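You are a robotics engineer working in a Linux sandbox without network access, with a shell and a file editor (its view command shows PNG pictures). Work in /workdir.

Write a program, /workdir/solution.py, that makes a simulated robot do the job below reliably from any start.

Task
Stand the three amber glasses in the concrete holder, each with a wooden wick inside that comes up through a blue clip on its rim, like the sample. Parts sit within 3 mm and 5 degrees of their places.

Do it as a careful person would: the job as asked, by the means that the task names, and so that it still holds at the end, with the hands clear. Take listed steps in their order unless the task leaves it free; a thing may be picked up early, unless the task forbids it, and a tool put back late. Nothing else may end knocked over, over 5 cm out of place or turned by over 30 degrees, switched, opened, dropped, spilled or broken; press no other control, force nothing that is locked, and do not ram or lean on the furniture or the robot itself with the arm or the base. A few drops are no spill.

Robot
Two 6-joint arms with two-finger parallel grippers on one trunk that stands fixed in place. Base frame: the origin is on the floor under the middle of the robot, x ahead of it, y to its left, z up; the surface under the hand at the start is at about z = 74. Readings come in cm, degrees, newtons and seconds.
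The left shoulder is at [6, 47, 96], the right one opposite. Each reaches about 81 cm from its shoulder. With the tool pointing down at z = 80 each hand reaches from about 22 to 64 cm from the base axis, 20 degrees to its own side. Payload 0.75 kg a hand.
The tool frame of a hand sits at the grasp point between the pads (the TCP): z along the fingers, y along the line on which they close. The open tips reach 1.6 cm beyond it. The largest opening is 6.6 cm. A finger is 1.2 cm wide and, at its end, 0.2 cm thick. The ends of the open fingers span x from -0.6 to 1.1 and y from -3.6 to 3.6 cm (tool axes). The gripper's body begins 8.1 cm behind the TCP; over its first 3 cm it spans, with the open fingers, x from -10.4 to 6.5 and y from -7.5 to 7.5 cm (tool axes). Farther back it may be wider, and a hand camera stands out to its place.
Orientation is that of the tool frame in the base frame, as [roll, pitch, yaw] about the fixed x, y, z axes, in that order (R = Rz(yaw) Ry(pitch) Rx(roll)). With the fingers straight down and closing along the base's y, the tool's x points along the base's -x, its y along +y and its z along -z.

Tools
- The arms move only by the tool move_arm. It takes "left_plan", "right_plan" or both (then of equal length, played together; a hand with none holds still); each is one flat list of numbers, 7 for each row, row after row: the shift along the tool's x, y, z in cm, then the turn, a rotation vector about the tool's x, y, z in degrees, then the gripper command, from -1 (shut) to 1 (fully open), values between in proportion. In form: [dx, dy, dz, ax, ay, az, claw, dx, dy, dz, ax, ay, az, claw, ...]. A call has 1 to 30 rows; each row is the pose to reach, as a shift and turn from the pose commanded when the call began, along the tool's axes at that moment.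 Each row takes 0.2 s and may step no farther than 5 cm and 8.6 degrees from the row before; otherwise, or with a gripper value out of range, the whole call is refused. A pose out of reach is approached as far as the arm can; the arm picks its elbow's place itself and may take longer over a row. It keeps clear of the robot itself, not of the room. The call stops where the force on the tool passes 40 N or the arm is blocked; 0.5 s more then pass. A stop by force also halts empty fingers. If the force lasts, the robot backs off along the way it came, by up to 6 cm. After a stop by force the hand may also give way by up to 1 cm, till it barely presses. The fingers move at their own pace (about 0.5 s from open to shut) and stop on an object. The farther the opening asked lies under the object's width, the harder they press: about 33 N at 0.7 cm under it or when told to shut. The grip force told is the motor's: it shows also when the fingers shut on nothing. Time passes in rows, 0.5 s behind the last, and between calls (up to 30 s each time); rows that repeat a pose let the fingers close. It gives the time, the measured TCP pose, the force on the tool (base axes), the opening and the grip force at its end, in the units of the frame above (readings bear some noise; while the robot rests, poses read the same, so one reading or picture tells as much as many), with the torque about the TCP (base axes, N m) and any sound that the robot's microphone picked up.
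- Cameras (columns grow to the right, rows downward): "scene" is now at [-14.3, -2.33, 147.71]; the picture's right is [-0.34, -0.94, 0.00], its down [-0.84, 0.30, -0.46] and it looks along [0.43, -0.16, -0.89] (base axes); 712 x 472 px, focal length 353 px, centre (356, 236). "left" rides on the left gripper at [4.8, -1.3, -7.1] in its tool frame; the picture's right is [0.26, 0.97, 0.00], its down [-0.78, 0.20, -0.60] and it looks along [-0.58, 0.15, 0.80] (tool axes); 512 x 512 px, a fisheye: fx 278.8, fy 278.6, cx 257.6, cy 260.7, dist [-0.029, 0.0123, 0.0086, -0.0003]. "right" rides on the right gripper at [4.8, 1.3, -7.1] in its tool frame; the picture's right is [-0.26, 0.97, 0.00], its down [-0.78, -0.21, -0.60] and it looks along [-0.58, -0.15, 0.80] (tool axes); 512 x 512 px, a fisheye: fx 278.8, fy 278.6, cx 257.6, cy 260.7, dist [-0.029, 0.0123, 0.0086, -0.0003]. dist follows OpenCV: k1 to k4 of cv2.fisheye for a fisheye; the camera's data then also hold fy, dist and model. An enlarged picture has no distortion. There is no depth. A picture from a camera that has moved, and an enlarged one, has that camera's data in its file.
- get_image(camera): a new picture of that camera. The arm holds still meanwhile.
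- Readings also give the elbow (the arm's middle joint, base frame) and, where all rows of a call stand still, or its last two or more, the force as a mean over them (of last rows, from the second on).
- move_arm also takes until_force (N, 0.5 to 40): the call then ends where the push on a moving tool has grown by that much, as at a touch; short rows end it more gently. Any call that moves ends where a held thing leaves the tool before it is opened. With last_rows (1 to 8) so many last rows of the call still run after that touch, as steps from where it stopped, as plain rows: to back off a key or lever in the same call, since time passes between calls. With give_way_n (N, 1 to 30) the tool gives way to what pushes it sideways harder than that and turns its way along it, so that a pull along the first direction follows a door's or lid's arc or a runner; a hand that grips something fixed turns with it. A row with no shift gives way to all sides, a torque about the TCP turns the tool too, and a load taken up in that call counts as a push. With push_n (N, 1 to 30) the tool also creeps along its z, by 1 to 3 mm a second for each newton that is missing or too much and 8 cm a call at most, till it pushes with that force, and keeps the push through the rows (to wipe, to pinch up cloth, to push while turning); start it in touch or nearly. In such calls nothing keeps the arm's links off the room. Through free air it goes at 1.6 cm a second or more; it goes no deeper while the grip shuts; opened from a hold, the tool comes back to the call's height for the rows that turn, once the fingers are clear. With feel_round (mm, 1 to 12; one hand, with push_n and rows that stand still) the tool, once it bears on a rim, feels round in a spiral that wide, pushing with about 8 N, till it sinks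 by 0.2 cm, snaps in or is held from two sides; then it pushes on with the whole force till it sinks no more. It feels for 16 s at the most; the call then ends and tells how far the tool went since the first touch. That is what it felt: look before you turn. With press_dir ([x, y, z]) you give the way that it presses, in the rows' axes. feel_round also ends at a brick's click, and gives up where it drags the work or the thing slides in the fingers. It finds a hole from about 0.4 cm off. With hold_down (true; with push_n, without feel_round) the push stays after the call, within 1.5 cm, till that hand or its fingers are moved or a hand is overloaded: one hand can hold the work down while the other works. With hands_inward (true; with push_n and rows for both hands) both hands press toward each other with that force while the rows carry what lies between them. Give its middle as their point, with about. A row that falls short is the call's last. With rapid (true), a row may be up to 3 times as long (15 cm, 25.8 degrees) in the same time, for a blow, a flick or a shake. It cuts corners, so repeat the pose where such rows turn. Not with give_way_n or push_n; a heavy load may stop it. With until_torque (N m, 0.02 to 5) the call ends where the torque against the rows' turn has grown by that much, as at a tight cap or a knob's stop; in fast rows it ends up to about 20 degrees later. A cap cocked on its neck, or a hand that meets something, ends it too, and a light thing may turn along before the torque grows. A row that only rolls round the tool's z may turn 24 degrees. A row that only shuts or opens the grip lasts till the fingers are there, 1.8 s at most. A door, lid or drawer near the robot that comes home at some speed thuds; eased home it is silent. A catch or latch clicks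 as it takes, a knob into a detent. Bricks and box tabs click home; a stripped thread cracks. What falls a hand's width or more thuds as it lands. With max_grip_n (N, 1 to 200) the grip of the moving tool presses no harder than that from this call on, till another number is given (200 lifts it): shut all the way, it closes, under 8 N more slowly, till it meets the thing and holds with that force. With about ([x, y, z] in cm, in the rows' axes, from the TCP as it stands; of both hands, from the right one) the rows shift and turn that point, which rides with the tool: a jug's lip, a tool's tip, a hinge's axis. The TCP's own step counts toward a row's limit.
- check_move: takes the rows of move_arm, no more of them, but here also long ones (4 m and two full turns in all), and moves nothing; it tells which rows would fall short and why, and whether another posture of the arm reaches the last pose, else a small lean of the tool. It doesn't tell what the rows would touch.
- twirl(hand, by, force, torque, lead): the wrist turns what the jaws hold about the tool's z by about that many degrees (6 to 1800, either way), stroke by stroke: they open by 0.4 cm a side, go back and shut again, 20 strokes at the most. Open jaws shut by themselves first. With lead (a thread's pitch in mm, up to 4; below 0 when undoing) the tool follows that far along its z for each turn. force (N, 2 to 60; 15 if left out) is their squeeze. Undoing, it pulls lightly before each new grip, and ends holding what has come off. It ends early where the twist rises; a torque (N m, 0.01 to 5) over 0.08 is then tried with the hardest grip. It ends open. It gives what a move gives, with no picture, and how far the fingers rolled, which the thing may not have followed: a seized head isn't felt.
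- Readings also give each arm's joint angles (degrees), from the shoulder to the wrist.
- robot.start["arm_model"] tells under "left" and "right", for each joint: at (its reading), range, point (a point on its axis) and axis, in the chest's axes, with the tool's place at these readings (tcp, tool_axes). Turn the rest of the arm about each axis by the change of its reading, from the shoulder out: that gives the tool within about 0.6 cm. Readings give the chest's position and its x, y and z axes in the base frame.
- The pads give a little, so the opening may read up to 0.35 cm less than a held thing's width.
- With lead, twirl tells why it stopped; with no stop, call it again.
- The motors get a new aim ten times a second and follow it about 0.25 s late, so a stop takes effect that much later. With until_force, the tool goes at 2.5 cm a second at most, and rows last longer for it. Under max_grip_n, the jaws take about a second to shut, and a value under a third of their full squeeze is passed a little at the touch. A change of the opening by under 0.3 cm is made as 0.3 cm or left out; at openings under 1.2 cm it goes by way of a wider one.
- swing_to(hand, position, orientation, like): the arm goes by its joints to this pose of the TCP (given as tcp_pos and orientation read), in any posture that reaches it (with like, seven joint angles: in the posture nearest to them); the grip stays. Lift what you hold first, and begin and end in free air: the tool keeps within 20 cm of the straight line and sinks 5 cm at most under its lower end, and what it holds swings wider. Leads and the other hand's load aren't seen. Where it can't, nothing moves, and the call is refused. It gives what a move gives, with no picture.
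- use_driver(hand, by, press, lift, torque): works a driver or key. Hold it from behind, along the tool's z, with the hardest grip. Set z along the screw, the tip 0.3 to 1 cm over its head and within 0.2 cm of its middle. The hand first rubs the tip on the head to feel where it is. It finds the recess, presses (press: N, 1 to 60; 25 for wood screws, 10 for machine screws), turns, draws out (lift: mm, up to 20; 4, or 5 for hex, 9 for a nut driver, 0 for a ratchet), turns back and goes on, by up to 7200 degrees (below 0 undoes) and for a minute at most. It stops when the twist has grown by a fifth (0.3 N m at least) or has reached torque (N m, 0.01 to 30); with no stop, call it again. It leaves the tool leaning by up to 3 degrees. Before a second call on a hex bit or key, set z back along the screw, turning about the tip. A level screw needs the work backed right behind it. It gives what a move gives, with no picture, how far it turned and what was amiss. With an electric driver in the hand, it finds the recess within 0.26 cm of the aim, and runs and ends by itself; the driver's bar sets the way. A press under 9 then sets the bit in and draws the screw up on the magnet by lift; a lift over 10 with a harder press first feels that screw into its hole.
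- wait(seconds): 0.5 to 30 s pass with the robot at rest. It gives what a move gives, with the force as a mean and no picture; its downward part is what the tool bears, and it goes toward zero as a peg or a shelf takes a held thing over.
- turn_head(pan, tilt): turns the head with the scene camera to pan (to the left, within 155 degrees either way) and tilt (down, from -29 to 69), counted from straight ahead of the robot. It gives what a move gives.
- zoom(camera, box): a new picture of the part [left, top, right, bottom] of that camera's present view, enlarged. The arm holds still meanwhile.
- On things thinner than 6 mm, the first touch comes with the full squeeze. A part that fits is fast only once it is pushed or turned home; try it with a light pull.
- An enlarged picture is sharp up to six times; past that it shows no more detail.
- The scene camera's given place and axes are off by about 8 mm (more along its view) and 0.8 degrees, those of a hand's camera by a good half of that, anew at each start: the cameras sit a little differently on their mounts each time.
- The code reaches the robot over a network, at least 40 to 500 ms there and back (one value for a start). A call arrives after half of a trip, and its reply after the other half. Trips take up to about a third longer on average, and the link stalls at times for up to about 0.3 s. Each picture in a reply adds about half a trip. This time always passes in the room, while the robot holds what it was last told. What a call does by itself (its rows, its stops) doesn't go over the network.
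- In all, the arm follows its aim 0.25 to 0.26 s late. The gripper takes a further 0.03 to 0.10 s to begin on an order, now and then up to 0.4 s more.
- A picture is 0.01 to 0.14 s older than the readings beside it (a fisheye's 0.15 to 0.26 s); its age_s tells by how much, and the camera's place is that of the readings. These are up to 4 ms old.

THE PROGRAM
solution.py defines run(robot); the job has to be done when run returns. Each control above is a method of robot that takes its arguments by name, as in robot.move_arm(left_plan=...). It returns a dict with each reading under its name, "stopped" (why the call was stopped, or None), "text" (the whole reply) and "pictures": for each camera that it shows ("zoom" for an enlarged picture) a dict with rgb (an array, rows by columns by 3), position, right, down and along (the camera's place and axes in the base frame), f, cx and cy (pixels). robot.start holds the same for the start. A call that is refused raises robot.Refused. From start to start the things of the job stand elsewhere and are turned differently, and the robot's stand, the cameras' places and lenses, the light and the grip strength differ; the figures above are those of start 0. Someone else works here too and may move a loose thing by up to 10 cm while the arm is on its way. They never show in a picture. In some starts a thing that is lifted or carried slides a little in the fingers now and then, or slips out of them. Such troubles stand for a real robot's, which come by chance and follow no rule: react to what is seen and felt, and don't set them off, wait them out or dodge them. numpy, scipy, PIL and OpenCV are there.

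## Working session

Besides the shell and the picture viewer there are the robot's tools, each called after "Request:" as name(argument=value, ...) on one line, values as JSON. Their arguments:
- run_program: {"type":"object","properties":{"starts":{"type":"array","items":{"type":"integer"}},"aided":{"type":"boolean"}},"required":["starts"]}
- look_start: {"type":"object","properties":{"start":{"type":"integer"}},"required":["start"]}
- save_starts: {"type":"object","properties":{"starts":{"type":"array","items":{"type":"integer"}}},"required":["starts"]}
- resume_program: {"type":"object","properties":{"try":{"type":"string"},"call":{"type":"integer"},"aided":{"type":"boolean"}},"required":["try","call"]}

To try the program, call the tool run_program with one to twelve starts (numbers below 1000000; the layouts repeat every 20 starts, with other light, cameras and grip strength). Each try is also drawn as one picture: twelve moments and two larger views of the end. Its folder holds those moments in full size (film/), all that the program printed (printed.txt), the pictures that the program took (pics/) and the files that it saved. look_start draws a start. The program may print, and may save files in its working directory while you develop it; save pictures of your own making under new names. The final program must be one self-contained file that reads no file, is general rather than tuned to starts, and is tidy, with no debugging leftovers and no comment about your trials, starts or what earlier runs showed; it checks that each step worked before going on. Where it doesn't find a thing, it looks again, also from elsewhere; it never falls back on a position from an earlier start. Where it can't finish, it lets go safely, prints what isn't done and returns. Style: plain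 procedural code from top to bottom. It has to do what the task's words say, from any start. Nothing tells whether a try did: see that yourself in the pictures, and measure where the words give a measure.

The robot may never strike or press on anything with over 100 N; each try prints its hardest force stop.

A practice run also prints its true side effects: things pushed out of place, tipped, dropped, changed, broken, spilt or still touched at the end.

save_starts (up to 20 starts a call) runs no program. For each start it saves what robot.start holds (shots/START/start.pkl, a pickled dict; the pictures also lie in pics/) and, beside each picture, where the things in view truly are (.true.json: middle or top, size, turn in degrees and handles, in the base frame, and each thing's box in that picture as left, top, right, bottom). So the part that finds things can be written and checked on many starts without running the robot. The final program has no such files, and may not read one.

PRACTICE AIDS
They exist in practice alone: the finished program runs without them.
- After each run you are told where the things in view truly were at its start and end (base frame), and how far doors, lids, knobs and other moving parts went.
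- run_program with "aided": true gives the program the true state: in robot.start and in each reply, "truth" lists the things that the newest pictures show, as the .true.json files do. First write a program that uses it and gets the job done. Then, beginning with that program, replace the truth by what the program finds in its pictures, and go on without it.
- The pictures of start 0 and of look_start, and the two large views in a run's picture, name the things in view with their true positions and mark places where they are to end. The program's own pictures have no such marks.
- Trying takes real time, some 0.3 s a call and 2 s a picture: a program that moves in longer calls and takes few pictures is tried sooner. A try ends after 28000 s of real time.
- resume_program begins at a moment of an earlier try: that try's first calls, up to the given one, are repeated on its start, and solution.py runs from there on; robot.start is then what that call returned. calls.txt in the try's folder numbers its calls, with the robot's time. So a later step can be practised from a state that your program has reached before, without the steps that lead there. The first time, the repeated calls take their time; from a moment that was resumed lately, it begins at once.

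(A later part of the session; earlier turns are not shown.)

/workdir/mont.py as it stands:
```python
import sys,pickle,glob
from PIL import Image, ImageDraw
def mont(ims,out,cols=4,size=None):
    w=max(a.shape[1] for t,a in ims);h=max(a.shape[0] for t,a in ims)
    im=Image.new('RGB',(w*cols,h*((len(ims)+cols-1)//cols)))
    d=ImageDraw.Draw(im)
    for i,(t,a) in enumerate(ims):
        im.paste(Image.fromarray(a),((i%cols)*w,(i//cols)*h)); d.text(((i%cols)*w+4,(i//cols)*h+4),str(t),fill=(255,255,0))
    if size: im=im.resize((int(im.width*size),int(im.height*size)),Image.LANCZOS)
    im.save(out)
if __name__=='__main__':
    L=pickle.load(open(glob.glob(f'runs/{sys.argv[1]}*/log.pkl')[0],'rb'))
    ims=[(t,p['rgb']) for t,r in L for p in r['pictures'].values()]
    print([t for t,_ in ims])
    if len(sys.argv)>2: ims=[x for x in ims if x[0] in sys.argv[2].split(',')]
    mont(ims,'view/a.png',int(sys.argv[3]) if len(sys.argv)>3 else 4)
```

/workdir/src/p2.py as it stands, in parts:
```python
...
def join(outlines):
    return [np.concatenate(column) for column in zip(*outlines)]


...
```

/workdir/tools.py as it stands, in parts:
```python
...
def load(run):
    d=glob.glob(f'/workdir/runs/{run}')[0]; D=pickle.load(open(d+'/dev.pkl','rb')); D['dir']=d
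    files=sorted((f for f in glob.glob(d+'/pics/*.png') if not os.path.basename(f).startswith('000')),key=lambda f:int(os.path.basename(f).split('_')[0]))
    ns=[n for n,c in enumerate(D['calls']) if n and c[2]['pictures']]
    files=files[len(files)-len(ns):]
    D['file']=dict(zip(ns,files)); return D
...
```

View /workdir/runs/029_start17/film.png

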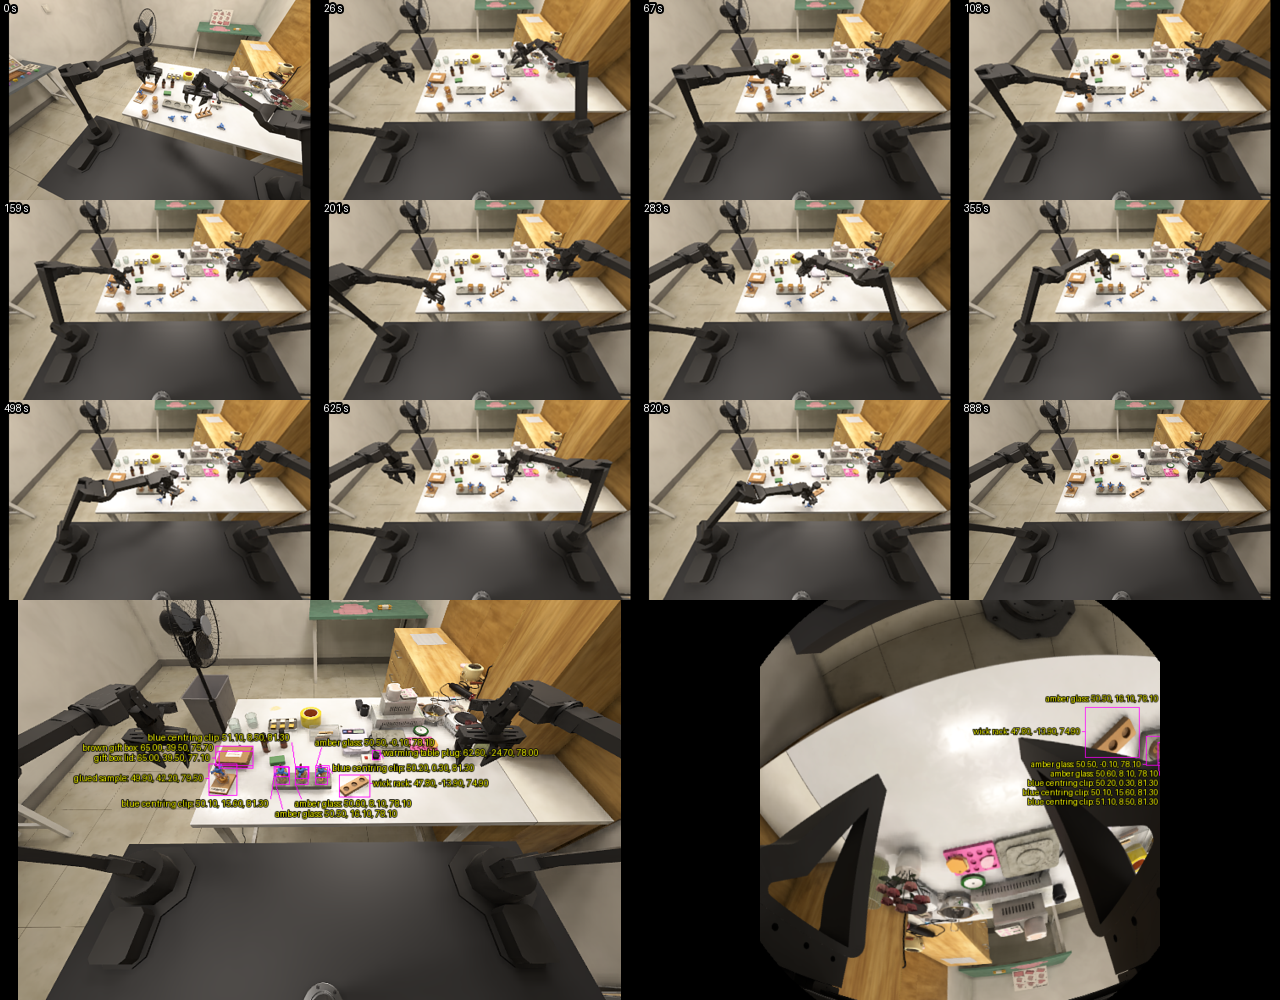

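Request:
run_program(starts=[1200,1201,1202,1203,1204,1205,1206,1207,1208,1209])

```text
start 1200: the program ran to its end; ended at 897 s after 322 calls; force stops 0; side effects: none; picture: runs/030_start1200/film.png
truly, at the start (base frame, cm): amber glass middle [46.1, 20.5, 76.9], turned 135.0 degrees; wooden wick middle [44.3, -15.5, 79.4], turned -73.0 degrees; blue centring clip middle [31.0, -21.9, 75.1], turned -115.0 degrees; amber glass middle [30.1, -9.2, 76.9], turned 11.0 degrees; wooden wick middle [45.0, -19.7, 79.4], turned -93.0 degrees; blue centring clip middle [27.8, 10.7, 75.1], turned 104.0 degrees; amber glass middle [31.4, 20.3, 76.9], turned 149.0 degrees; wooden wick middle [45.6, -23.8, 79.4], turned -66.0 degrees; blue centring clip middle [37.7, -36.3, 75.1], turned 42.0 degrees; wick rack middle [45.0, -19.7, 74.9], turned -81.0 degrees; grey concrete holder middle [40.5, 3.0, 75.1], turned -90.0 degrees; desk socket switch middle [52.3, -25.5, 77.0], turned to 12.0 degrees (shut -12.0, open 12.0); warming table plug middle [52.6, -29.7, 78.0], turned 90.0 degrees; glued sample middle [36.3, 29.7, 79.5], turned -90.0 degrees; green felt pad middle [53.0, 15.0, 75.1]; black bottle cap middle [61.0, 21.0, 83.2], turned 74.0 degrees
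truly, at the end (base frame, cm): amber glass middle [40.5, 3.1, 78.1], turned 85.0 degrees; wooden wick middle [40.4, 3.0, 80.4], turned -121.0 degrees; blue centring clip middle [41.2, 11.6, 81.3], turned -51.0 degrees; amber glass middle [40.5, -5.2, 78.1], turned 0.0 degrees; wooden wick middle [40.4, -5.1, 80.5], turned -132.0 degrees; blue centring clip middle [40.0, 3.4, 81.3], turned 59.0 degrees; amber glass middle [40.5, 11.1, 78.1], turned 171.0 degrees; wooden wick middle [40.6, 11.2, 80.5], turned -50.0 degrees; blue centring clip middle [40.0, -4.9, 81.3], turned 49.0 degrees; glued sample middle [36.3, 29.7, 79.5], turned -90.0 degrees; gift box lid middle [55.0, 34.5, 77.1], turned 86.0 degrees; warming table plug middle [52.6, -29.7, 78.0], turned 90.0 degrees; brown gift box middle [55.0, 34.5, 75.7], turned 86.0 degrees; desk socket switch middle [52.3, -25.5, 77.0], turned to 12.0 degrees (shut -12.0, open 12.0); wick rack middle [44.8, -19.8, 74.9], turned -80.0 degrees; black bottle cap middle [61.0, 21.0, 83.2], turned 74.0 degrees
truly, parts that move: desk socket switch turns from -12 (shut) to 12 (open) degrees: 12 at the start, 12 to 12 on the way, 12 at the end; brown clothes peg jaw turns from 0 (shut) to 12 (open) degrees: -0 at the start, -0 to -0 on the way, -0 at the end; scale tare key slides from 0 (shut) to 2 (open) mm: -0 at the start, -0 to -0 on the way, -0 at the end; scale power key slides from 0 (shut) to 2 (open) mm: -0 at the start, -0 to -0 on the way, -0 at the end

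start 1201: the program ran to its end; ended at 846 s after 362 calls; force stops 0; side effects: none; picture: runs/030_start1201/film.png
truly, at the start (base frame, cm): amber glass middle [41.8, 36.2, 76.9], turned 145.0 degrees; wooden wick middle [46.6, -4.3, 79.4], turned -78.0 degrees; blue centring clip middle [32.4, -17.7, 75.1], turned 33.0 degrees; amber glass middle [31.3, 17.1, 76.9], turned -38.0 degrees; wooden wick middle [46.9, -8.5, 79.4], turned -98.0 degrees; blue centring clip middle [33.8, -0.7, 75.1], turned -153.0 degrees; amber glass middle [32.6, 38.4, 76.9], turned -42.0 degrees; wooden wick middle [47.2, -12.7, 79.4], turned -71.0 degrees; blue centring clip middle [47.4, -26.2, 75.1], turned -159.0 degrees; wick rack middle [46.9, -8.5, 74.9], turned -86.0 degrees; desk socket switch middle [57.3, -15.5, 77.0], turned to 12.0 degrees (shut -12.0, open 12.0); warming table plug middle [57.6, -19.7, 78.0], turned 90.0 degrees; grey concrete holder middle [45.5, 13.0, 75.1], turned -90.0 degrees; glued sample middle [46.1, 46.0, 79.5], turned -90.0 degrees; green felt pad middle [58.0, 25.0, 75.1]; black bottle cap middle [66.0, 31.0, 83.2], turned 74.0 degrees
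truly, at the end (base frame, cm): amber glass middle [45.5, 21.2, 78.1], turned 66.0 degrees; wooden wick middle [45.6, 4.7, 80.5], turned -49.0 degrees; blue centring clip middle [45.1, 12.5, 81.3], turned 138.0 degrees; amber glass middle [45.6, 4.8, 78.1], turned -38.0 degrees; wooden wick middle [45.4, 12.9, 80.4], turned -42.0 degrees; blue centring clip middle [46.1, 5.2, 81.3], turned -49.0 degrees; amber glass middle [45.4, 12.9, 78.1], turned -86.0 degrees; wooden wick middle [45.5, 21.2, 80.4], turned -29.0 degrees; blue centring clip middle [45.8, 21.8, 81.3], turned -30.0 degrees; glued sample middle [46.1, 46.0, 79.5], turned -90.0 degrees; gift box lid middle [60.0, 44.5, 77.1], turned 86.0 degrees; brown gift box middle [60.0, 44.5, 75.7], turned 86.0 degrees; black bottle cap middle [66.0, 31.0, 83.2], turned 74.0 degrees; green felt pad middle [58.0, 25.0, 75.1]; warming table plug middle [57.6, -19.7, 78.0], turned 90.0 degrees; lavender oil bottle middle [66.0, 31.0, 78.8], turned 74.0 degrees
truly, parts that move: desk socket switch turns from -12 (shut) to 12 (open) degrees: 12 at the start, 12 to 12 on the way, 12 at the end; scale power key slides from 0 (shut) to 2 (open) mm: -0 at the start, -0 to -0 on the way, -0 at the end; brown clothes peg jaw turns from 0 (shut) to 12 (open) degrees: -0 at the start, -0 to -0 on the way, -0 at the end

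start 1202: the program ran to its end; ended at 898 s after 344 calls; force stops 0; side effects: none; picture: runs/030_start1202/film.png
truly, at the start (base frame, cm): amber glass middle [52.3, 20.4, 76.9], turned -91.0 degrees; wooden wick middle [53.9, -22.5, 79.4], turned -88.0 degrees; blue centring clip middle [36.8, -6.3, 75.1], turned 14.0 degrees; amber glass middle [36.6, 10.3, 76.9], turned -64.0 degrees; wooden wick middle [53.4, -26.7, 79.4], turned -108.0 degrees; blue centring clip middle [45.0, -21.8, 75.1], turned 25.0 degrees; amber glass middle [35.2, 27.9, 76.9], turned 105.0 degrees; wooden wick middle [53.0, -30.8, 79.4], turned -81.0 degrees; blue centring clip middle [45.5, -31.9, 75.1], turned -105.0 degrees; glued sample middle [48.2, 31.5, 79.5], turned -77.0 degrees; grey concrete holder middle [50.5, -2.0, 75.1], turned -90.0 degrees; wick rack middle [53.4, -26.7, 74.9], turned -96.0 degrees; green felt pad middle [63.0, 10.0, 75.1]; black bottle cap middle [71.0, 16.0, 83.2], turned 74.0 degrees; gift box lid middle [65.0, 29.5, 77.1], turned 86.0 degrees; desk socket switch middle [62.3, -30.5, 77.0], turned to 12.0 degrees (shut -12.0, open 12.0)
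truly, at the end (base frame, cm): amber glass middle [50.6, -10.2, 78.1], turned -122.0 degrees; wooden wick middle [50.7, -2.0, 80.4], turned -131.0 degrees; blue centring clip middle [50.9, 6.6, 81.3], turned -40.0 degrees; amber glass middle [50.6, -1.9, 78.1], turned -78.0 degrees; wooden wick middle [50.6, -10.3, 80.4], turned -141.0 degrees; blue centring clip middle [50.3, -1.5, 81.3], turned 48.0 degrees; amber glass middle [50.5, 6.2, 78.1], turned 93.0 degrees; wooden wick middle [50.6, 6.2, 80.5], turned -40.0 degrees; blue centring clip middle [51.0, -10.7, 81.3], turned -142.0 degrees; glued sample middle [48.2, 31.5, 79.5], turned -77.0 degrees; wick rack middle [53.2, -26.6, 74.9], turned -96.0 degrees; warming table plug middle [62.6, -34.7, 78.0], turned 90.0 degrees; desk socket switch middle [62.3, -30.5, 77.0], turned to 12.0 degrees (shut -12.0, open 12.0); gift box lid middle [65.0, 29.5, 77.1], turned 86.0 degrees; brown gift box middle [65.0, 29.5, 75.7], turned 86.0 degrees
truly, parts that move: desk socket switch turns from -12 (shut) to 12 (open) degrees: 12 at the start, 12 to 12 on the way, 12 at the end; brown clothes peg jaw turns from 0 (shut) to 12 (open) degrees: -0 at the start, -0 to -0 on the way, -0 at the end; scale power key slides from 0 (shut) to 2 (open) mm: -0 at the start, -0 to -0 on the way, -0 at the end; scale tare key slides from 0 (shut) to 2 (open) mm: -0 at the start, -0 to -0 on the way, -0 at the end

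start 1203: the program ran to its end; ended at 773 s after 333 calls; force stops 0; side effects: none; picture: runs/030_start1203/film.png
truly, at the start (base frame, cm): amber glass middle [52.2, 38.1, 76.9], turned -1.0 degrees; wooden wick middle [45.0, -8.0, 79.4], turned -80.0 degrees; blue centring clip middle [35.2, 6.2, 75.1], turned 21.0 degrees; amber glass middle [42.8, 35.1, 76.9], turned -147.0 degrees; wooden wick middle [45.2, -12.2, 79.4], turned -100.0 degrees; blue centring clip middle [37.4, -23.0, 75.1], turned 69.0 degrees; amber glass middle [34.6, 35.7, 76.9], turned -168.0 degrees; wooden wick middle [45.3, -16.4, 79.4], turned -73.0 degrees; blue centring clip middle [34.8, -2.1, 75.1], turned -104.0 degrees; glued sample middle [43.4, 48.5, 79.5], turned -97.0 degrees; wick rack middle [45.2, -12.2, 74.9], turned -88.0 degrees; grey concrete holder middle [50.5, 13.0, 75.1], turned -90.0 degrees; gift box lid middle [65.0, 44.5, 77.1], turned 86.0 degrees; brown gift box middle [65.0, 44.5, 75.7], turned 86.0 degrees; black bottle cap middle [71.0, 31.0, 83.2], turned 74.0 degrees; green felt pad middle [63.0, 25.0, 75.1]
truly, at the end (base frame, cm): amber glass middle [50.6, 21.2, 78.1], turned -42.0 degrees; wooden wick middle [50.6, 4.7, 80.4], turned -41.0 degrees; blue centring clip middle [50.1, 4.3, 81.3], turned 139.0 degrees; amber glass middle [50.5, 4.8, 78.1], turned 163.0 degrees; wooden wick middle [50.6, 13.0, 80.4], turned -41.0 degrees; blue centring clip middle [50.4, 20.6, 81.3], turned 149.0 degrees; amber glass middle [50.5, 13.0, 78.1], turned 162.0 degrees; wooden wick middle [50.6, 21.1, 80.4], turned -31.0 degrees; blue centring clip middle [51.0, 13.5, 81.3], turned -39.0 degrees; glued sample middle [43.4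, 48.5, 79.5], turned -97.0 degrees; gift box lid middle [65.0, 44.5, 77.1], turned 86.0 degrees; brown gift box middle [65.0, 44.5, 75.7], turned 86.0 degrees; black bottle cap middle [71.0, 31.0, 83.2], turned 74.0 degrees; wick rack middle [45.0, -12.2, 74.9], turned -88.0 degrees; grey concrete holder middle [50.5, 13.0, 75.1], turned -90.0 degrees; green felt pad middle [63.0, 25.0, 75.1]
truly, parts that move: desk socket switch turns from -12 (shut) to 12 (open) degrees: 12 at the start, 12 to 12 on the way, 12 at the end; brown clothes peg jaw turns from 0 (shut) to 12 (open) degrees: -0 at the start, -0 to -0 on the way, -0 at the end; scale tare key slides from 0 (shut) to 2 (open) mm: -0 at the start, -0 to -0 on the way, -0 at the end

start 1204: the program ran to its end; ended at 825 s after 330 calls; force stops 0; side effects: none; picture: runs/030_start1204/film.png
truly, at the start (base frame, cm): amber glass middle [43.5, 17.9, 76.9], turned -26.0 degrees; wooden wick middle [44.4, -25.2, 79.4], turned -77.0 degrees; blue centring clip middle [40.9, 3.5, 75.1], turned -63.0 degrees; amber glass middle [34.6, 20.5, 76.9], turned -73.0 degrees; wooden wick middle [44.7, -29.3, 79.4], turned -97.0 degrees; blue centring clip middle [36.3, -20.2, 75.1], turned -113.0 degrees; amber glass middle [38.4, -8.0, 76.9], turned 132.0 degrees; wooden wick middle [45.1, -33.5, 79.4], turned -70.0 degrees; blue centring clip middle [31.7, -35.2, 74.7], turned 87.0 degrees; wick rack middle [44.7, -29.3, 74.9], turned -85.0 degrees; grey concrete holder middle [50.5, -2.0, 75.1], turned -90.0 degrees; desk socket switch middle [62.3, -30.5, 77.0], turned to 12.0 degrees (shut -12.0, open 12.0); warming table plug middle [62.6, -34.7, 78.0], turned 90.0 degrees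; glued sample middle [42.9, 33.1, 79.5], turned -81.0 degrees
truly, at the end (base frame, cm): amber glass middle [50.5, -10.1, 78.1], turned -46.0 degrees; wooden wick middle [50.6, -2.1, 80.4], turned -130.0 degrees; blue centring clip middle [51.1, -2.3, 81.3], turned -130.0 degrees; amber glass middle [50.5, 6.3, 78.1], turned -73.0 degrees; wooden wick middle [50.6, -10.1, 80.5], turned -140.0 degrees; blue centring clip middle [51.0, -10.7, 81.3], turned -140.0 degrees; amber glass middle [50.6, -2.0, 78.1], turned 133.0 degrees; wooden wick middle [50.6, 6.3, 80.5], turned 49.0 degrees; blue centring clip middle [50.0, 6.6, 81.3], turned 51.0 degrees; glued sample middle [42.9, 33.1, 79.5], turned -81.0 degrees; wick rack middle [44.6, -29.4, 74.9], turned -85.0 degrees; warming table plug middle [62.6, -34.7, 78.0], turned 90.0 degrees; desk socket switch middle [62.3, -30.5, 77.0], turned to 12.0 degrees (shut -12.0, open 12.0); gift box lid middle [65.0, 29.5, 77.1], turned 86.0 degrees; brown gift box middle [65.0, 29.5, 75.7], turned 86.0 degrees
truly, parts that move: desk socket switch turns from -12 (shut) to 12 (open) degrees: 12 at the start, 12 to 12 on the way, 12 at the end; brown clothes peg jaw turns from 0 (shut) to 12 (open) degrees: -0 at the start, -0 to -0 on the way, -0 at the end

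start 1205: the program ran to its end; ended at 700 s after 297 calls; force stops 0; side effects: none; picture: runs/030_start1205/film.png
truly, at the start (base frame, cm): amber glass middle [30.2, 37.5, 76.9], turned -33.0 degrees; wooden wick middle [48.3, -10.7, 79.4], turned -96.0 degrees; blue centring clip middle [29.2, 18.8, 75.1], turned 76.0 degrees; amber glass middle [41.5, 25.5, 76.9], turned 78.0 degrees; wooden wick middle [47.2, -14.8, 79.4], turned -116.0 degrees; blue centring clip middle [35.6, -17.7, 75.1], turned 143.0 degrees; amber glass middle [28.9, 27.1, 76.9], turned -112.0 degrees; wooden wick middle [46.2, -18.9, 79.4], turned -89.0 degrees; blue centring clip middle [36.8, 0.3, 75.1], turned -175.0 degrees; glued sample middle [43.3, 38.7, 79.5], turned -117.0 degrees; grey concrete holder middle [45.5, 8.0, 75.1], turned -90.0 degrees; gift box lid middle [60.0, 39.5, 77.1], turned 86.0 degrees; wick rack middle [47.2, -14.8, 74.9], turned -104.0 degrees; brown gift box middle [60.0, 39.5, 75.7], turned 86.0 degrees; black bottle cap middle [66.0, 26.0, 83.2], turned 74.0 degrees; green felt pad middle [58.0, 20.0, 75.1]
truly, at the end (base frame, cm): amber glass middle [45.5, 8.1, 78.1], turned -63.0 degrees; wooden wick middle [45.4, -0.1, 80.5], turned -130.0 degrees; blue centring clip middle [45.1, 8.5, 81.3], turned 49.0 degrees; amber glass middle [45.5, 16.2, 78.1], turned 68.0 degrees; wooden wick middle [45.7, 16.1, 80.4], turned -39.0 degrees; blue centring clip middle [45.7, -0.6, 81.3], turned -130.0 degrees; amber glass middle [45.5, -0.1, 78.1], turned -81.0 degrees; wooden wick middle [45.5, 8.1, 80.4], turned -130.0 degrees; blue centring clip middle [45.2, 15.7, 81.3], turned 141.0 degrees; glued sample middle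 [43.3, 38.7, 79.5], turned -117.0 degrees; gift box lid middle [60.0, 39.5, 77.1], turned 86.0 degrees; brown gift box middle [60.0, 39.5, 75.7], turned 86.0 degrees; warming table plug middle [57.6, -24.7, 78.0], turned 90.0 degrees; black bottle cap middle [66.0, 26.0, 83.2], turned 74.0 degrees; desk socket switch middle [57.3, -20.5, 77.0], turned to 12.0 degrees (shut -12.0, open 12.0); wick rack middle [46.9, -15.1, 74.9], turned -104.0 degrees
truly, parts that move: desk socket switch turns from -12 (shut) to 12 (open) degrees: 12 at the start, 12 to 12 on the way, 12 at the end; brown clothes peg jaw turns from 0 (shut) to 12 (open) degrees: -0 at the start, -0 to -0 on the way, -0 at the end; scale tare key slides from 0 (shut) to 2 (open) mm: -0 at the start, -0 to -0 on the way, -0 at the end

start 1206: the program ran to its end; ended at 771 s after 331 calls; force stops 0; side effects: none; picture: runs/030_start1206/film.png
truly, at the start (base frame, cm): amber glass middle [52.1, 16.3, 76.9], turned -174.0 degrees; wooden wick middle [56.6, -19.6, 79.4], turned -94.0 degrees; blue centring clip middle [40.7, -0.2, 75.1], turned 68.0 degrees; amber glass middle [35.7, 10.9, 76.9], turned -36.0 degrees; wooden wick middle [55.7, -23.7, 79.4], turned -114.0 degrees; blue centring clip middle [51.1, -39.2, 75.1], turned 148.0 degrees; amber glass middle [43.7, 21.8, 76.9], turned -131.0 degrees; wooden wick middle [54.9, -27.8, 79.4], turned -87.0 degrees; blue centring clip middle [41.8, -22.2, 75.1], turned 171.0 degrees; grey concrete holder middle [50.5, -2.0, 75.1], turned -90.0 degrees; glued sample middle [45.1, 32.8, 79.5], turned -94.0 degrees; green felt pad middle [63.0, 10.0, 75.1]; black bottle cap middle [71.0, 16.0, 83.2], turned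 74.0 degrees; black bottle cap middle [74.0, 8.0, 83.2], turned 105.0 degrees; gift box lid middle [65.0, 29.5, 77.1], turned 86.0 degrees; lavender oil bottle middle [71.0, 16.0, 78.8], turned 74.0 degrees
truly, at the end (base frame, cm): amber glass middle [50.5, 6.3, 78.1], turned -132.0 degrees; wooden wick middle [50.5, -1.9, 80.5], turned -133.0 degrees; blue centring clip middle [50.3, 6.7, 81.3], turned 49.0 degrees; amber glass middle [50.5, -2.0, 78.1], turned -22.0 degrees; wooden wick middle [50.5, -10.2, 80.5], turned -140.0 degrees; blue centring clip middle [50.9, -10.8, 81.3], turned -140.0 degrees; amber glass middle [50.4, -10.2, 78.1], turned 180.0 degrees; wooden wick middle [50.7, 6.4, 80.5], turned -129.0 degrees; blue centring clip middle [50.8, -2.5, 81.3], turned -138.0 degrees; glued sample middle [45.1, 32.8, 79.5], turned -94.0 degrees; warming table plug middle [62.6, -34.7, 78.0], turned 90.0 degrees; wick rack middle [55.3, -23.8, 74.9], turned -101.0 degrees; desk socket switch middle [62.3, -30.5, 77.0], turned to 12.0 degrees (shut -12.0, open 12.0); gift box lid middle [65.0, 29.5, 77.1], turned 86.0 degrees; brown gift box middle [65.0, 29.5, 75.7], turned 86.0 degrees
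truly, parts that move: desk socket switch turns from -12 (shut) to 12 (open) degrees: 12 at the start, 12 to 12 on the way, 12 at the end; brown clothes peg jaw turns from 0 (shut) to 12 (open) degrees: -0 at the start, -0 to -0 on the way, -0 at the end; scale tare key slides from 0 (shut) to 2 (open) mm: -0 at the start, -0 to -0 on the way, -0 at the end; scale power key slides from 0 (shut) to 2 (open) mm: -0 at the start, -0 to -0 on the way, -0 at the end
The right arm did not finish a move: stopped in row 9 (right hand): the held thing left the tool; the commanded pose is now the measured one

start 1207: the program ran to its end; ended at 774 s after 287 calls; force stops 0; side effects: none; picture: runs/030_start1207/film.png
truly, at the start (base frame, cm): amber glass middle [40.6, 22.4, 76.9], turned 141.0 degrees; wooden wick middle [42.5, -14.5, 79.4], turned -95.0 degrees; blue centring clip middle [30.0, 19.2, 75.1], turned 35.0 degrees; amber glass middle [35.1, 5.4, 76.9], turned 36.0 degrees; wooden wick middle [41.5, -18.5, 79.4], turned -115.0 degrees; blue centring clip middle [35.0, -4.3, 75.1], turned 48.0 degrees; amber glass middle [29.7, 31.9, 76.9], turned 144.0 degrees; wooden wick middle [40.6, -22.6, 79.4], turned -88.0 degrees; blue centring clip middle [37.1, -33.2, 75.1], turned -134.0 degrees; wick rack middle [41.5, -18.5, 74.9], turned -103.0 degrees; glued sample middle [41.0, 37.5, 79.5], turned -92.0 degrees; black bottle cap middle [66.0, 21.0, 83.2], turned 74.0 degrees; grey concrete holder middle [45.5, 3.0, 75.1], turned -90.0 degrees; green felt pad middle [58.0, 15.0, 75.1]; gift box lid middle [60.0, 34.5, 77.1], turned 86.0 degrees; lavender oil bottle middle [66.0, 21.0, 78.8], turned 74.0 degrees
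truly, at the end (base frame, cm): amber glass middle [45.5, 3.0, 78.1], turned 130.0 degrees; wooden wick middle [45.5, 3.0, 80.4], turned -130.0 degrees; blue centring clip middle [44.9, 3.4, 81.3], turned 52.0 degrees; amber glass middle [45.5, -5.2, 78.1], turned 6.0 degrees; wooden wick middle [45.5, -5.2, 80.4], turned -130.0 degrees; blue centring clip middle [45.9, 11.6, 81.3], turned -40.0 degrees; amber glass middle [45.6, 11.1, 78.1], turned 114.0 degrees; wooden wick middle [45.6, 11.1, 80.4], turned -40.0 degrees; blue centring clip middle [46.1, -5.6, 81.3], turned -129.0 degrees; glued sample middle [41.0, 37.5, 79.5], turned -92.0 degrees; warming table plug middle [57.6, -29.7, 78.0], turned 90.0 degrees; wick rack middle [41.2, -18.6, 74.9], turned -103.0 degrees; gift box lid middle [60.0, 34.5, 77.1], turned 86.0 degrees; desk socket switch middle [57.3, -25.5, 77.0], turned to 12.0 degrees (shut -12.0, open 12.0); brown gift box middle [60.0, 34.5, 75.7], turned 86.0 degrees; black bottle cap middle [66.0, 21.0, 83.2], turned 74.0 degrees
truly, parts that move: desk socket switch turns from -12 (shut) to 12 (open) degrees: 12 at the start, 12 to 12 on the way, 12 at the end; brown clothes peg jaw turns from 0 (shut) to 12 (open) degrees: -0 at the start, -0 to -0 on the way, -0 at the end

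start 1208: the program ran to its end; ended at 801 s after 304 calls; force stops 0; side effects: none; picture: runs/030_start1208/film.png
truly, at the start (base frame, cm): amber glass middle [48.4, 21.6, 76.9], turned -141.0 degrees; wooden wick middle [38.9, -15.8, 79.4], turned -78.0 degrees; blue centring clip middle [35.1, 6.6, 75.1], turned -174.0 degrees; amber glass middle [32.8, 13.7, 76.9], turned -97.0 degrees; wooden wick middle [39.2, -20.0, 79.4], turned -98.0 degrees; blue centring clip middle [33.5, -3.8, 75.1], turned 87.0 degrees; amber glass middle [31.5, 21.6, 76.9], turned -153.0 degrees; wooden wick middle [39.5, -24.2, 79.4], turned -71.0 degrees; blue centring clip middle [30.4, -14.1, 75.1], turned 168.0 degrees; wick rack middle [39.2, -20.0, 74.9], turned -86.0 degrees; grey concrete holder middle [45.5, 3.0, 75.1], turned -90.0 degrees; glued sample middle [33.8, 34.9, 79.5], turned -110.0 degrees; green felt pad middle [58.0, 15.0, 75.1]; black bottle cap middle [66.0, 21.0, 83.2], turned 74.0 degrees; gift box lid middle [60.0, 34.5, 77.1], turned 86.0 degrees; black bottle cap middle [69.0, 13.0, 83.2], turned 105.0 degrees
truly, at the end (base frame, cm): amber glass middle [45.5, 11.2, 78.1], turned -132.0 degrees; wooden wick middle [45.6, 3.0, 80.4], turned -132.0 degrees; blue centring clip middle [45.2, 10.6, 81.3], turned 140.0 degrees; amber glass middle [45.6, 3.0, 78.1], turned -100.0 degrees; wooden wick middle [45.5, -5.3, 80.4], turned -131.0 degrees; blue centring clip middle [45.1, 3.4, 81.3], turned 47.0 degrees; amber glass middle [45.5, -5.2, 78.1], turned 167.0 degrees; wooden wick middle [45.5, 11.0, 80.4], turned -40.0 degrees; blue centring clip middle [45.9, -5.5, 81.3], turned -131.0 degrees; glued sample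 middle [33.8, 34.9, 79.5], turned -110.0 degrees; wick rack middle [39.0, -20.2, 74.9], turned -86.0 degrees; warming table plug middle [57.6, -29.7, 78.0], turned 90.0 degrees; gift box lid middle [60.0, 34.5, 77.1], turned 86.0 degrees; brown gift box middle [60.0, 34.5, 75.7], turned 86.0 degrees; desk socket switch middle [57.3, -25.5, 77.0], turned to 12.0 degrees (shut -12.0, open 12.0); black bottle cap middle [66.0, 21.0, 83.2], turned 74.0 degrees
truly, parts that move: desk socket switch turns from -12 (shut) to 12 (open) degrees: 12 at the start, 12 to 12 on the way, 12 at the end; brown clothes peg jaw turns from 0 (shut) to 12 (open) degrees: -0 at the start, -0 to -0 on the way, -0 at the end

start 1209: the program ran to its end; ended at 765 s after 266 calls; force stops 0; side effects: none; picture: runs/030_start1209/film.png
truly, at the start (base frame, cm): amber glass middle [37.3, 12.8, 76.9], turned 171.0 degrees; wooden wick middle [43.2, -24.8, 79.4], turned -61.0 degrees; blue centring clip middle [53.7, 23.1, 75.1], turned -26.0 degrees; amber glass middle [34.5, 23.4, 76.9], turned 22.0 degrees; wooden wick middle [44.7, -28.7, 79.4], turned -81.0 degrees; blue centring clip middle [34.9, -21.9, 75.1], turned 93.0 degrees; amber glass middle [36.7, -11.2, 76.9], turned -105.0 degrees; wooden wick middle [46.2, -32.6, 79.4], turned -54.0 degrees; blue centring clip middle [36.8, -0.3, 75.1], turned 93.0 degrees; wick rack middle [44.7, -28.7, 74.9], turned -69.0 degrees; grey concrete holder middle [50.5, -2.0, 75.1], turned -90.0 degrees; glued sample middle [49.3, 33.4, 79.5], turned -98.0 degrees; green felt pad middle [63.0, 10.0, 75.1]; black bottle cap middle [71.0, 16.0, 83.2], turned 74.0 degrees; desk socket switch middle [62.3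, -30.5, 77.0], turned to 12.0 degrees (shut -12.0, open 12.0); gift box lid middle [65.0, 29.5, 77.1], turned 86.0 degrees
truly, at the end (base frame, cm): amber glass middle [50.4, -10.2, 78.1], turned 146.0 degrees; wooden wick middle [50.6, 6.3, 80.5], turned -131.0 degrees; blue centring clip middle [51.0, 5.9, 81.3], turned -129.0 degrees; amber glass middle [50.5, 6.3, 78.1], turned 12.0 degrees; wooden wick middle [50.7, -2.0, 80.4], turned -128.0 degrees; blue centring clip middle [50.1, -9.7, 81.3], turned 39.0 degrees; amber glass middle [50.5, -2.0, 78.1], turned -104.0 degrees; wooden wick middle [50.5, -10.1, 80.4], turned 40.0 degrees; blue centring clip middle [50.2, -1.7, 81.3], turned 51.0 degrees; glued sample middle [49.3, 33.4, 79.5], turned -98.0 degrees; wick rack middle [44.5, -28.9, 74.9], turned -69.0 degrees; warming table plug middle [62.6, -34.7, 78.0], turned 90.0 degrees; desk socket switch middle [62.3, -30.5, 77.0], turned to 12.0 degrees (shut -12.0, open 12.0); gift box lid middle [65.0, 29.5, 77.1], turned 86.0 degrees; brown gift box middle [65.0, 29.5, 75.7], turned 86.0 degrees
truly, parts that move: desk socket switch turns from -12 (shut) to 12 (open) degrees: 12 at the start, 12 to 12 on the way, 12 at the end; brown clothes peg jaw turns from 0 (shut) to 12 (open) degrees: -0 at the start, -0 to -0 on the way, -0 at the end
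```

```bash
cd /workdir && ls runs/030_start1206 && cat runs/030_start12*/printed.txt | head -20; grep -n -i "left the tool\|thud\|sound" runs/030_start12*/calls.txt | cut -c1-260 | head; cat > meas.py <<'EOF'
import numpy as np,sys
# start: holder xy | glasses xy | wicks xy | clips x y yaw   (copied from the reported true end places)
R={
1200:((40.5,3),[(40.5,3.1),(40.5,-5.2),(40.5,11.1)],[(40.4,3.0),(40.4,-5.1),(40.6,11.2)],[(41.2,11.6,-51),(40.0,3.4,59),(40.0,-4.9,49)]),
1201:((45.5,13),[(45.5,21.2),(45.6,4.8),(45.4,12.9)],[(45.6,4.7),(45.4,12.9),(45.5,21.2)],[(45.1,12.5,138),(46.1,5.2,-49),(45.8,21.8,-30)]),
1202:((50.5,-2),[(50.6,-10.2),(50.6,-1.9),(50.5,6.2)],[(50.7,-2.0),(50.6,-10.3),(50.6,6.2)],[(50.9,6.6,-40),(50.3,-1.5,48),(51.0,-10.7,-142)]),
1203:((50.5,13),[(50.6,21.2),(50.5,4.8),(50.5,13.0)],[(50.6,4.7),(50.6,13.0),(50.6,21.1)],[(50.1,4.3,139),(50.4,20.6,149),(51.0,13.5,-39)]),
1204:((50.5,-2),[(50.5,-10.1),(50.5,6.3),(50.6,-2.0)],[(50.6,-2.1),(50.6,-10.1),(50.6,6.3)],[(51.1,-2.3,-130),(51.0,-10.7,-140),(50.0,6.6,51)]),
1205:((45.5,8),[(45.5,8.1),(45.5,16.2),(45.5,-0.1)],[(45.4,-0.1),(45.7,16.1),(45.5,8.1)],[(45.1,8.5,49),(45.7,-0.6,-130),(45.2,15.7,141)]),
1206:((50.5,-2),[(50.5,6.3),(50.5,-2.0),(50.4,-10.2)],[(50.5,-1.9),(50.5,-10.2),(50.7,6.4)],[(50.3,6.7,49),(50.9,-10.8,-140),(50.8,-2.5,-138)]),
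1207:((45.5,3),[(45.5,3.0),(45.5,-5.2),(45.6,11.1)],[(45.5,3.0),(45.5,-5.2),(45.6,11.1)],[(44.9,3.4,52),(45.9,11.6,-40),(46.1,-5.6,-129)]),
1208:((45.5,3),[(45.5,11.2),(45.6,3.0),(45.5,-5.2)],[(45.6,3.0),(45.5,-5.3),(45.5,11.0)],[(45.2,10.6,140),(45.1,3.4,47),(45.9,-5.5,-131)]),
1209:((50.5,-2),[(50.4,-10.2),(50.5,6.3),(50.5,-2.0)],[(50.6,6.3),(50.7,-2.0),(50.5,-10.1)],[(51.0,5.9,-129),(50.1,-9.7,39),(50.2,-1.7,51)]),
}
def row(h,G,W,C):
    P=np.array([(h[0],h[1]+d) for d in(-8.2,0,8.2)]); s=lambda a:np.array(sorted(a,key=lambda p:p[1]))
    H=s([(x+.61*np.sin(np.radians(t)),y-.61*np.cos(np.radians(t))) for x,y,t in C]); G,W=s(G),s(W)
    return [G-P,W-G,W-P,H-G,H-P]
if __name__=='__main__':
    print('mm: glass-pocket | wick-glass | wick-pocket | hub-glass | hub-pocket'); A=[]
    for k,v in R.items():
        r=row(*v); A.append(r); print(k,' | '.join(' '.join('%.1f'%(10*x) for x in np.linalg.norm(d,axis=1)) for d in r))
    A=np.array(A); np.set_printoptions(precision=2,suppress=True)
    print('mean',A.mean((0,2))*10,'sd',A.std((0,2))*10,sep='\n')
EOF
python3 meas.py
```

```text
calls.txt
film
film.png
pics
printed.txt
solution.py
The right arm did not finish a move: stopped in row 9 (right hand): the held thing left the tool; the commanded pose is now the measured one
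mm: glass-pocket | wick-glass | wick-pocket | hub-glass | hub-pocket
1200 0.0 1.0 1.0 | 1.4 1.4 1.4 | 1.4 1.0 1.0 | 1.1 0.3 2.5 | 1.1 0.9 2.3
1201 1.0 1.4 0.0 | 1.0 0.0 0.0 | 1.4 1.4 0.0 | 0.4 1.2 0.7 | 1.4 0.5 0.7
1202 1.0 1.4 0.0 | 1.0 1.4 1.0 | 1.4 2.0 1.0 | 0.3 1.5 0.7 | 1.3 2.7 0.7
1203 0.0 0.0 1.0 | 1.4 1.0 1.0 | 1.4 1.0 1.4 | 0.4 1.2 1.4 | 0.4 1.2 2.3
1204 1.0 1.0 1.0 | 1.0 1.0 1.0 | 1.4 1.4 1.4 | 1.7 1.0 0.9 | 1.1 1.6 0.3
1205 1.0 1.0 0.0 | 1.0 0.0 2.2 | 1.4 1.0 2.2 | 2.9 0.6 0.9 | 2.7 1.2 0.9
1206 1.0 0.0 1.0 | 1.0 1.0 2.2 | 0.0 1.0 2.8 | 1.7 1.2 2.6 | 1.3 1.2 2.8
1207 0.0 0.0 1.4 | 0.0 0.0 0.0 | 0.0 0.0 1.4 | 1.3 1.2 1.0 | 1.3 1.2 0.7
1208 0.0 1.0 0.0 | 1.0 0.0 2.0 | 1.0 1.0 2.0 | 1.2 0.6 1.6 | 1.2 0.5 1.6
1209 1.0 0.0 1.0 | 1.4 2.0 1.0 | 1.0 2.0 1.4 | 0.9 1.9 0.3 | 0.3 1.9 0.9
mean
[[ 0.13  0.17]
 [ 0.43 -0.2 ]
 [ 0.57 -0.03]
 [ 0.4  -0.19]
 [ 0.53 -0.03]]
sd
[[0.56 0.58]
 [0.8  0.75]
 [0.88 0.91]
 [1.08 0.68]
 [1.15 0.69]]
```

View /workdir/runs/030_start1206/film.png

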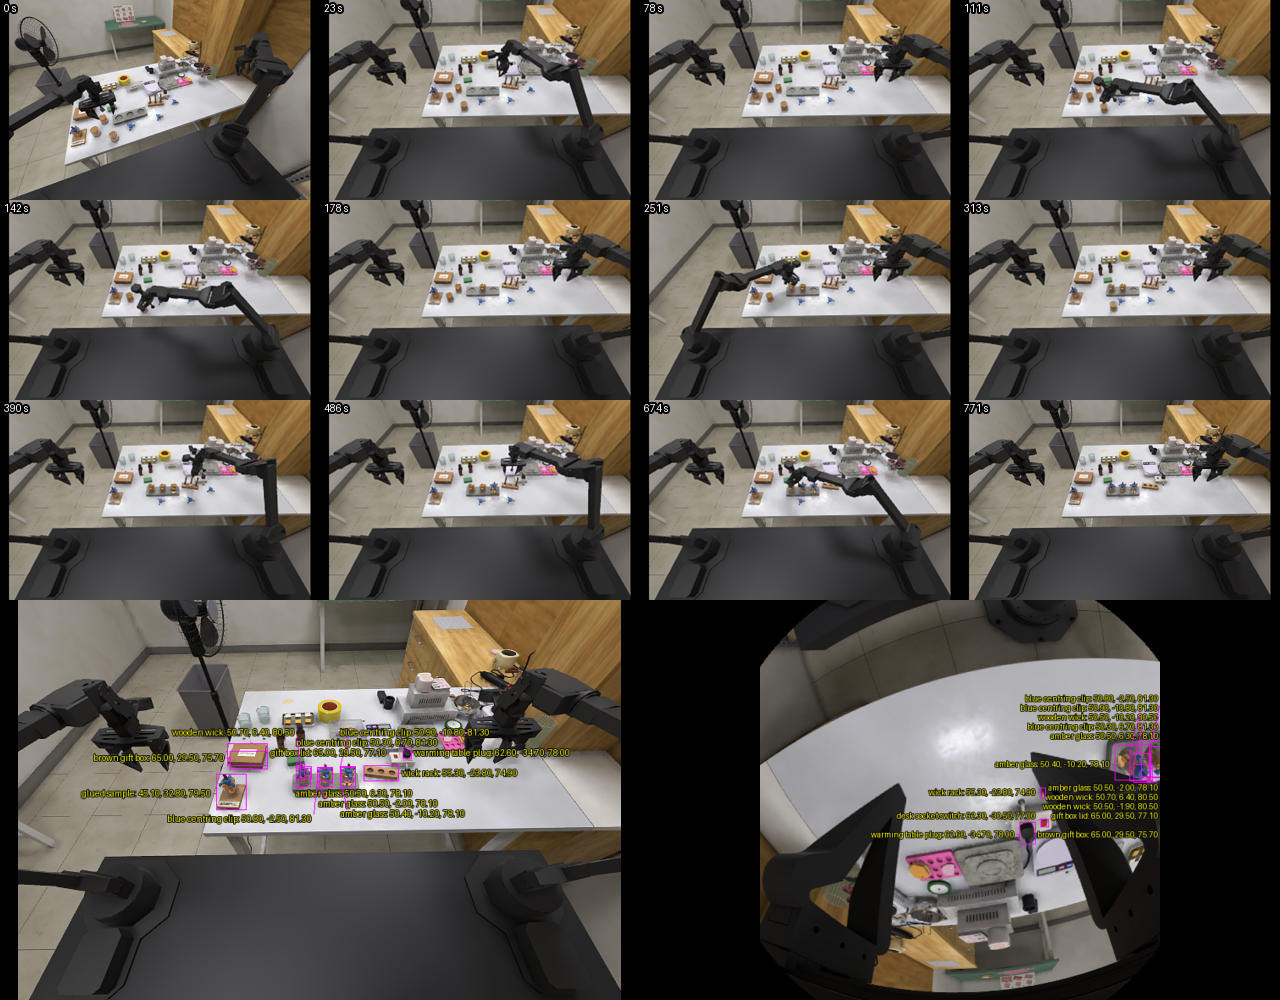

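```bash
cd /workdir && cp solution.py old/final_030.py && cat tools.py | head -60; python3 - <<'EOF'
from tools import *
D=load('029_start9')
for c in D['calls'][-6:]:
    print(c[0], [(t.get('name'),t.get('middle'),t.get('turn')) for t in (c[2].get('truth') or [])][:3])
print(D['truth'][0])
EOF
```

```text
import pickle,glob,numpy as np,os,json
from PIL import Image
from mont import mont
np.set_printoptions(precision=2,suppress=True,linewidth=170)
def load(run):
    d=glob.glob(f'/workdir/runs/{run}')[0]; D=pickle.load(open(d+'/dev.pkl','rb')); D['dir']=d
    files=sorted((f for f in glob.glob(d+'/pics/*.png') if not os.path.basename(f).startswith('000')),key=lambda f:int(os.path.basename(f).split('_')[0]))
    ns=[n for n,c in enumerate(D['calls']) if n and c[2]['pictures']]
    files=files[len(files)-len(ns):]
    D['file']=dict(zip(ns,files)); return D
def pic(D,n):
    p=dict(list(D['calls'][n][2]['pictures'].values())[0]); p['rgb']=np.array(Image.open(D['file'][n]).convert('RGB')); p['call']=n; return p
def layout(k):
    seen={}
    for c in ('scene','left','right'):
        for x in json.load(open(f'/workdir/shots/{k%20}/pics/000_{c}.true.json'))['things']: seen[(x['name'],tuple(x['centre']))]=x
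    out=list(seen.values())
    if k%20==5: out.append(dict(name='grey concrete holder',centre=[45.5,8,75.1],yaw=-90))
    if k%20==13: out.append(dict(name='glued sample',centre=[51.3,37.1,79.5],yaw=-97))
    return out
import cv2
def src(*names):
    g={}
    exec(compile(''.join(open(f'/workdir/src/{n}.py').read() for n in names),'core','exec'),g); return g
def draw(p,fits,k=1,crop=None):
    a=cv2.resize(p['rgb'],None,fx=k,fy=k,interpolation=cv2.INTER_CUBIC) if k!=1 else p['rgb'].copy()
    for f in fits:
        for u,w,s in zip(f['pixels'],f['trust'],f['seen']):
            cv2.circle(a,(int(round((u[0]+.5)*k-.5)),int(round((u[1]+.5)*k-.5))),0,(0,255,0) if w>.6 else (255,0,0) if s else (255,255,0),-1)
    if crop:
        P=fits[0]['pixels']; c=((P.min(0)+P.max(0))/2*k).astype(int); a=np.pad(a,((crop,crop),(crop,crop),(0,0))); c=np.clip(c,0,512*k*5); a=a[c[1]:c[1]+2*crop,c[0]:c[0]+2*crop]
    return a
def scene(D,n0=None):
    ns=[n for n,c in enumerate(D['calls']) if c[0]=='zoom' and c[1]['camera']=='scene' and (n0 is None or n>=n0)]
    ns=[n for i,n in enumerate(ns) if n-ns[0]==i][:2]
    ps=[pic(D,n) for n in ns]; return dict(ps[0],rgb=np.concatenate([p['rgb'] for p in ps],1))
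def cam(p):
    from scipy.spatial.transform import Rotation
    T=np.eye(4); T[:3,:3]=Rotation.from_matrix(np.stack([p['right'],p['down'],p['along']],1)).as_matrix(); T[:3,3]=p['position']; return T
def refit(g,kind,items,free,doubt,search=.25,rounds=3,outline=None):
    """joint refit of SIZE[kind][free] over items=[[view,pose]]"""
    from scipy.spatial import cKDTree
    outline=outline or g['OUTLINE'].get(kind) or g['finger_outline']; S=g['SIZE'][kind]; inv=np.linalg.inv
    for r in range(rounds):
        A=np.zeros((len(free),)*2); b=np.zeros(len(free)); rs=[]
        for it in items:
            v=it[0]; pose,q=g['fit'](v,outline,it[1],doubt,search); f=v['fit']; eye=g['put'](inv(pose),v['camera'][:3,3])
            base=g['project'](v,g['put'](pose,outline(eye)[0])); J=[]
            _,near=cKDTree(base).query(f['pixels'])
            for i in free:
                S[i]+=.005; P=g['project'](v,g['put'](pose,outline(eye)[0])); S[i]-=.005
                if len(P)==len(base) and np.abs(P-base).max()<.4: d=(P-base)[near]
                else: d=P[cKDTree(P).query(base[near])[1]]-base[near]
                J.append(np.clip((d*f['normal']).sum(1)/.005,-60,60))
            J=np.stack(J,1); w=f['trust']*(f['trust']>.5)/(1+(f['miss']/.7)**2); K=f['slopes']
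            M=inv(K.T*w@K+np.diag(.25/np.array(doubt)**2)); JK=J.T*w@K
            A+=J.T*w@J-JK@M@JK.T; b+=J.T*w@f['miss']-JK@M@(K.T*w@f['miss']); rs.append(np.sqrt((w*f['miss']**2).sum()/w.sum()))
        d=np.linalg.solve(A+np.eye(len(free))*50,b)
        for i,x in zip(free,d): S[i]+=x
        print(kind,np.round(S,3).tolist(),'rms',round(np.mean(rs),3))
move_arm [('amber glass', None, None), ('wooden wick', None, None), ('blue centring clip', None, None)]
get_image [('amber glass', None, None), ('wooden wick', None, None), ('blue centring clip', None, None)]
move_arm [('amber glass', None, None), ('wooden wick', None, None), ('blue centring clip', None, None)]
move_arm [('amber glass', None, None), ('wooden wick', None, None), ('blue centring clip', None, None)]
get_image [('amber glass', None, None), ('wooden wick', None, None), ('blue centring clip', None, None)]
move_arm [('amber glass', None, None), ('wooden wick', None, None), ('blue centring clip', None, None)]
{'name': 'amber glass', 'centre': [50.4, -10.3, 78.1], 'size': [5.0, 5.0, 5.8], 'yaw': 152.0, 'tilt': 0, 'foot_top_z': [75.2, 81.0]}
```

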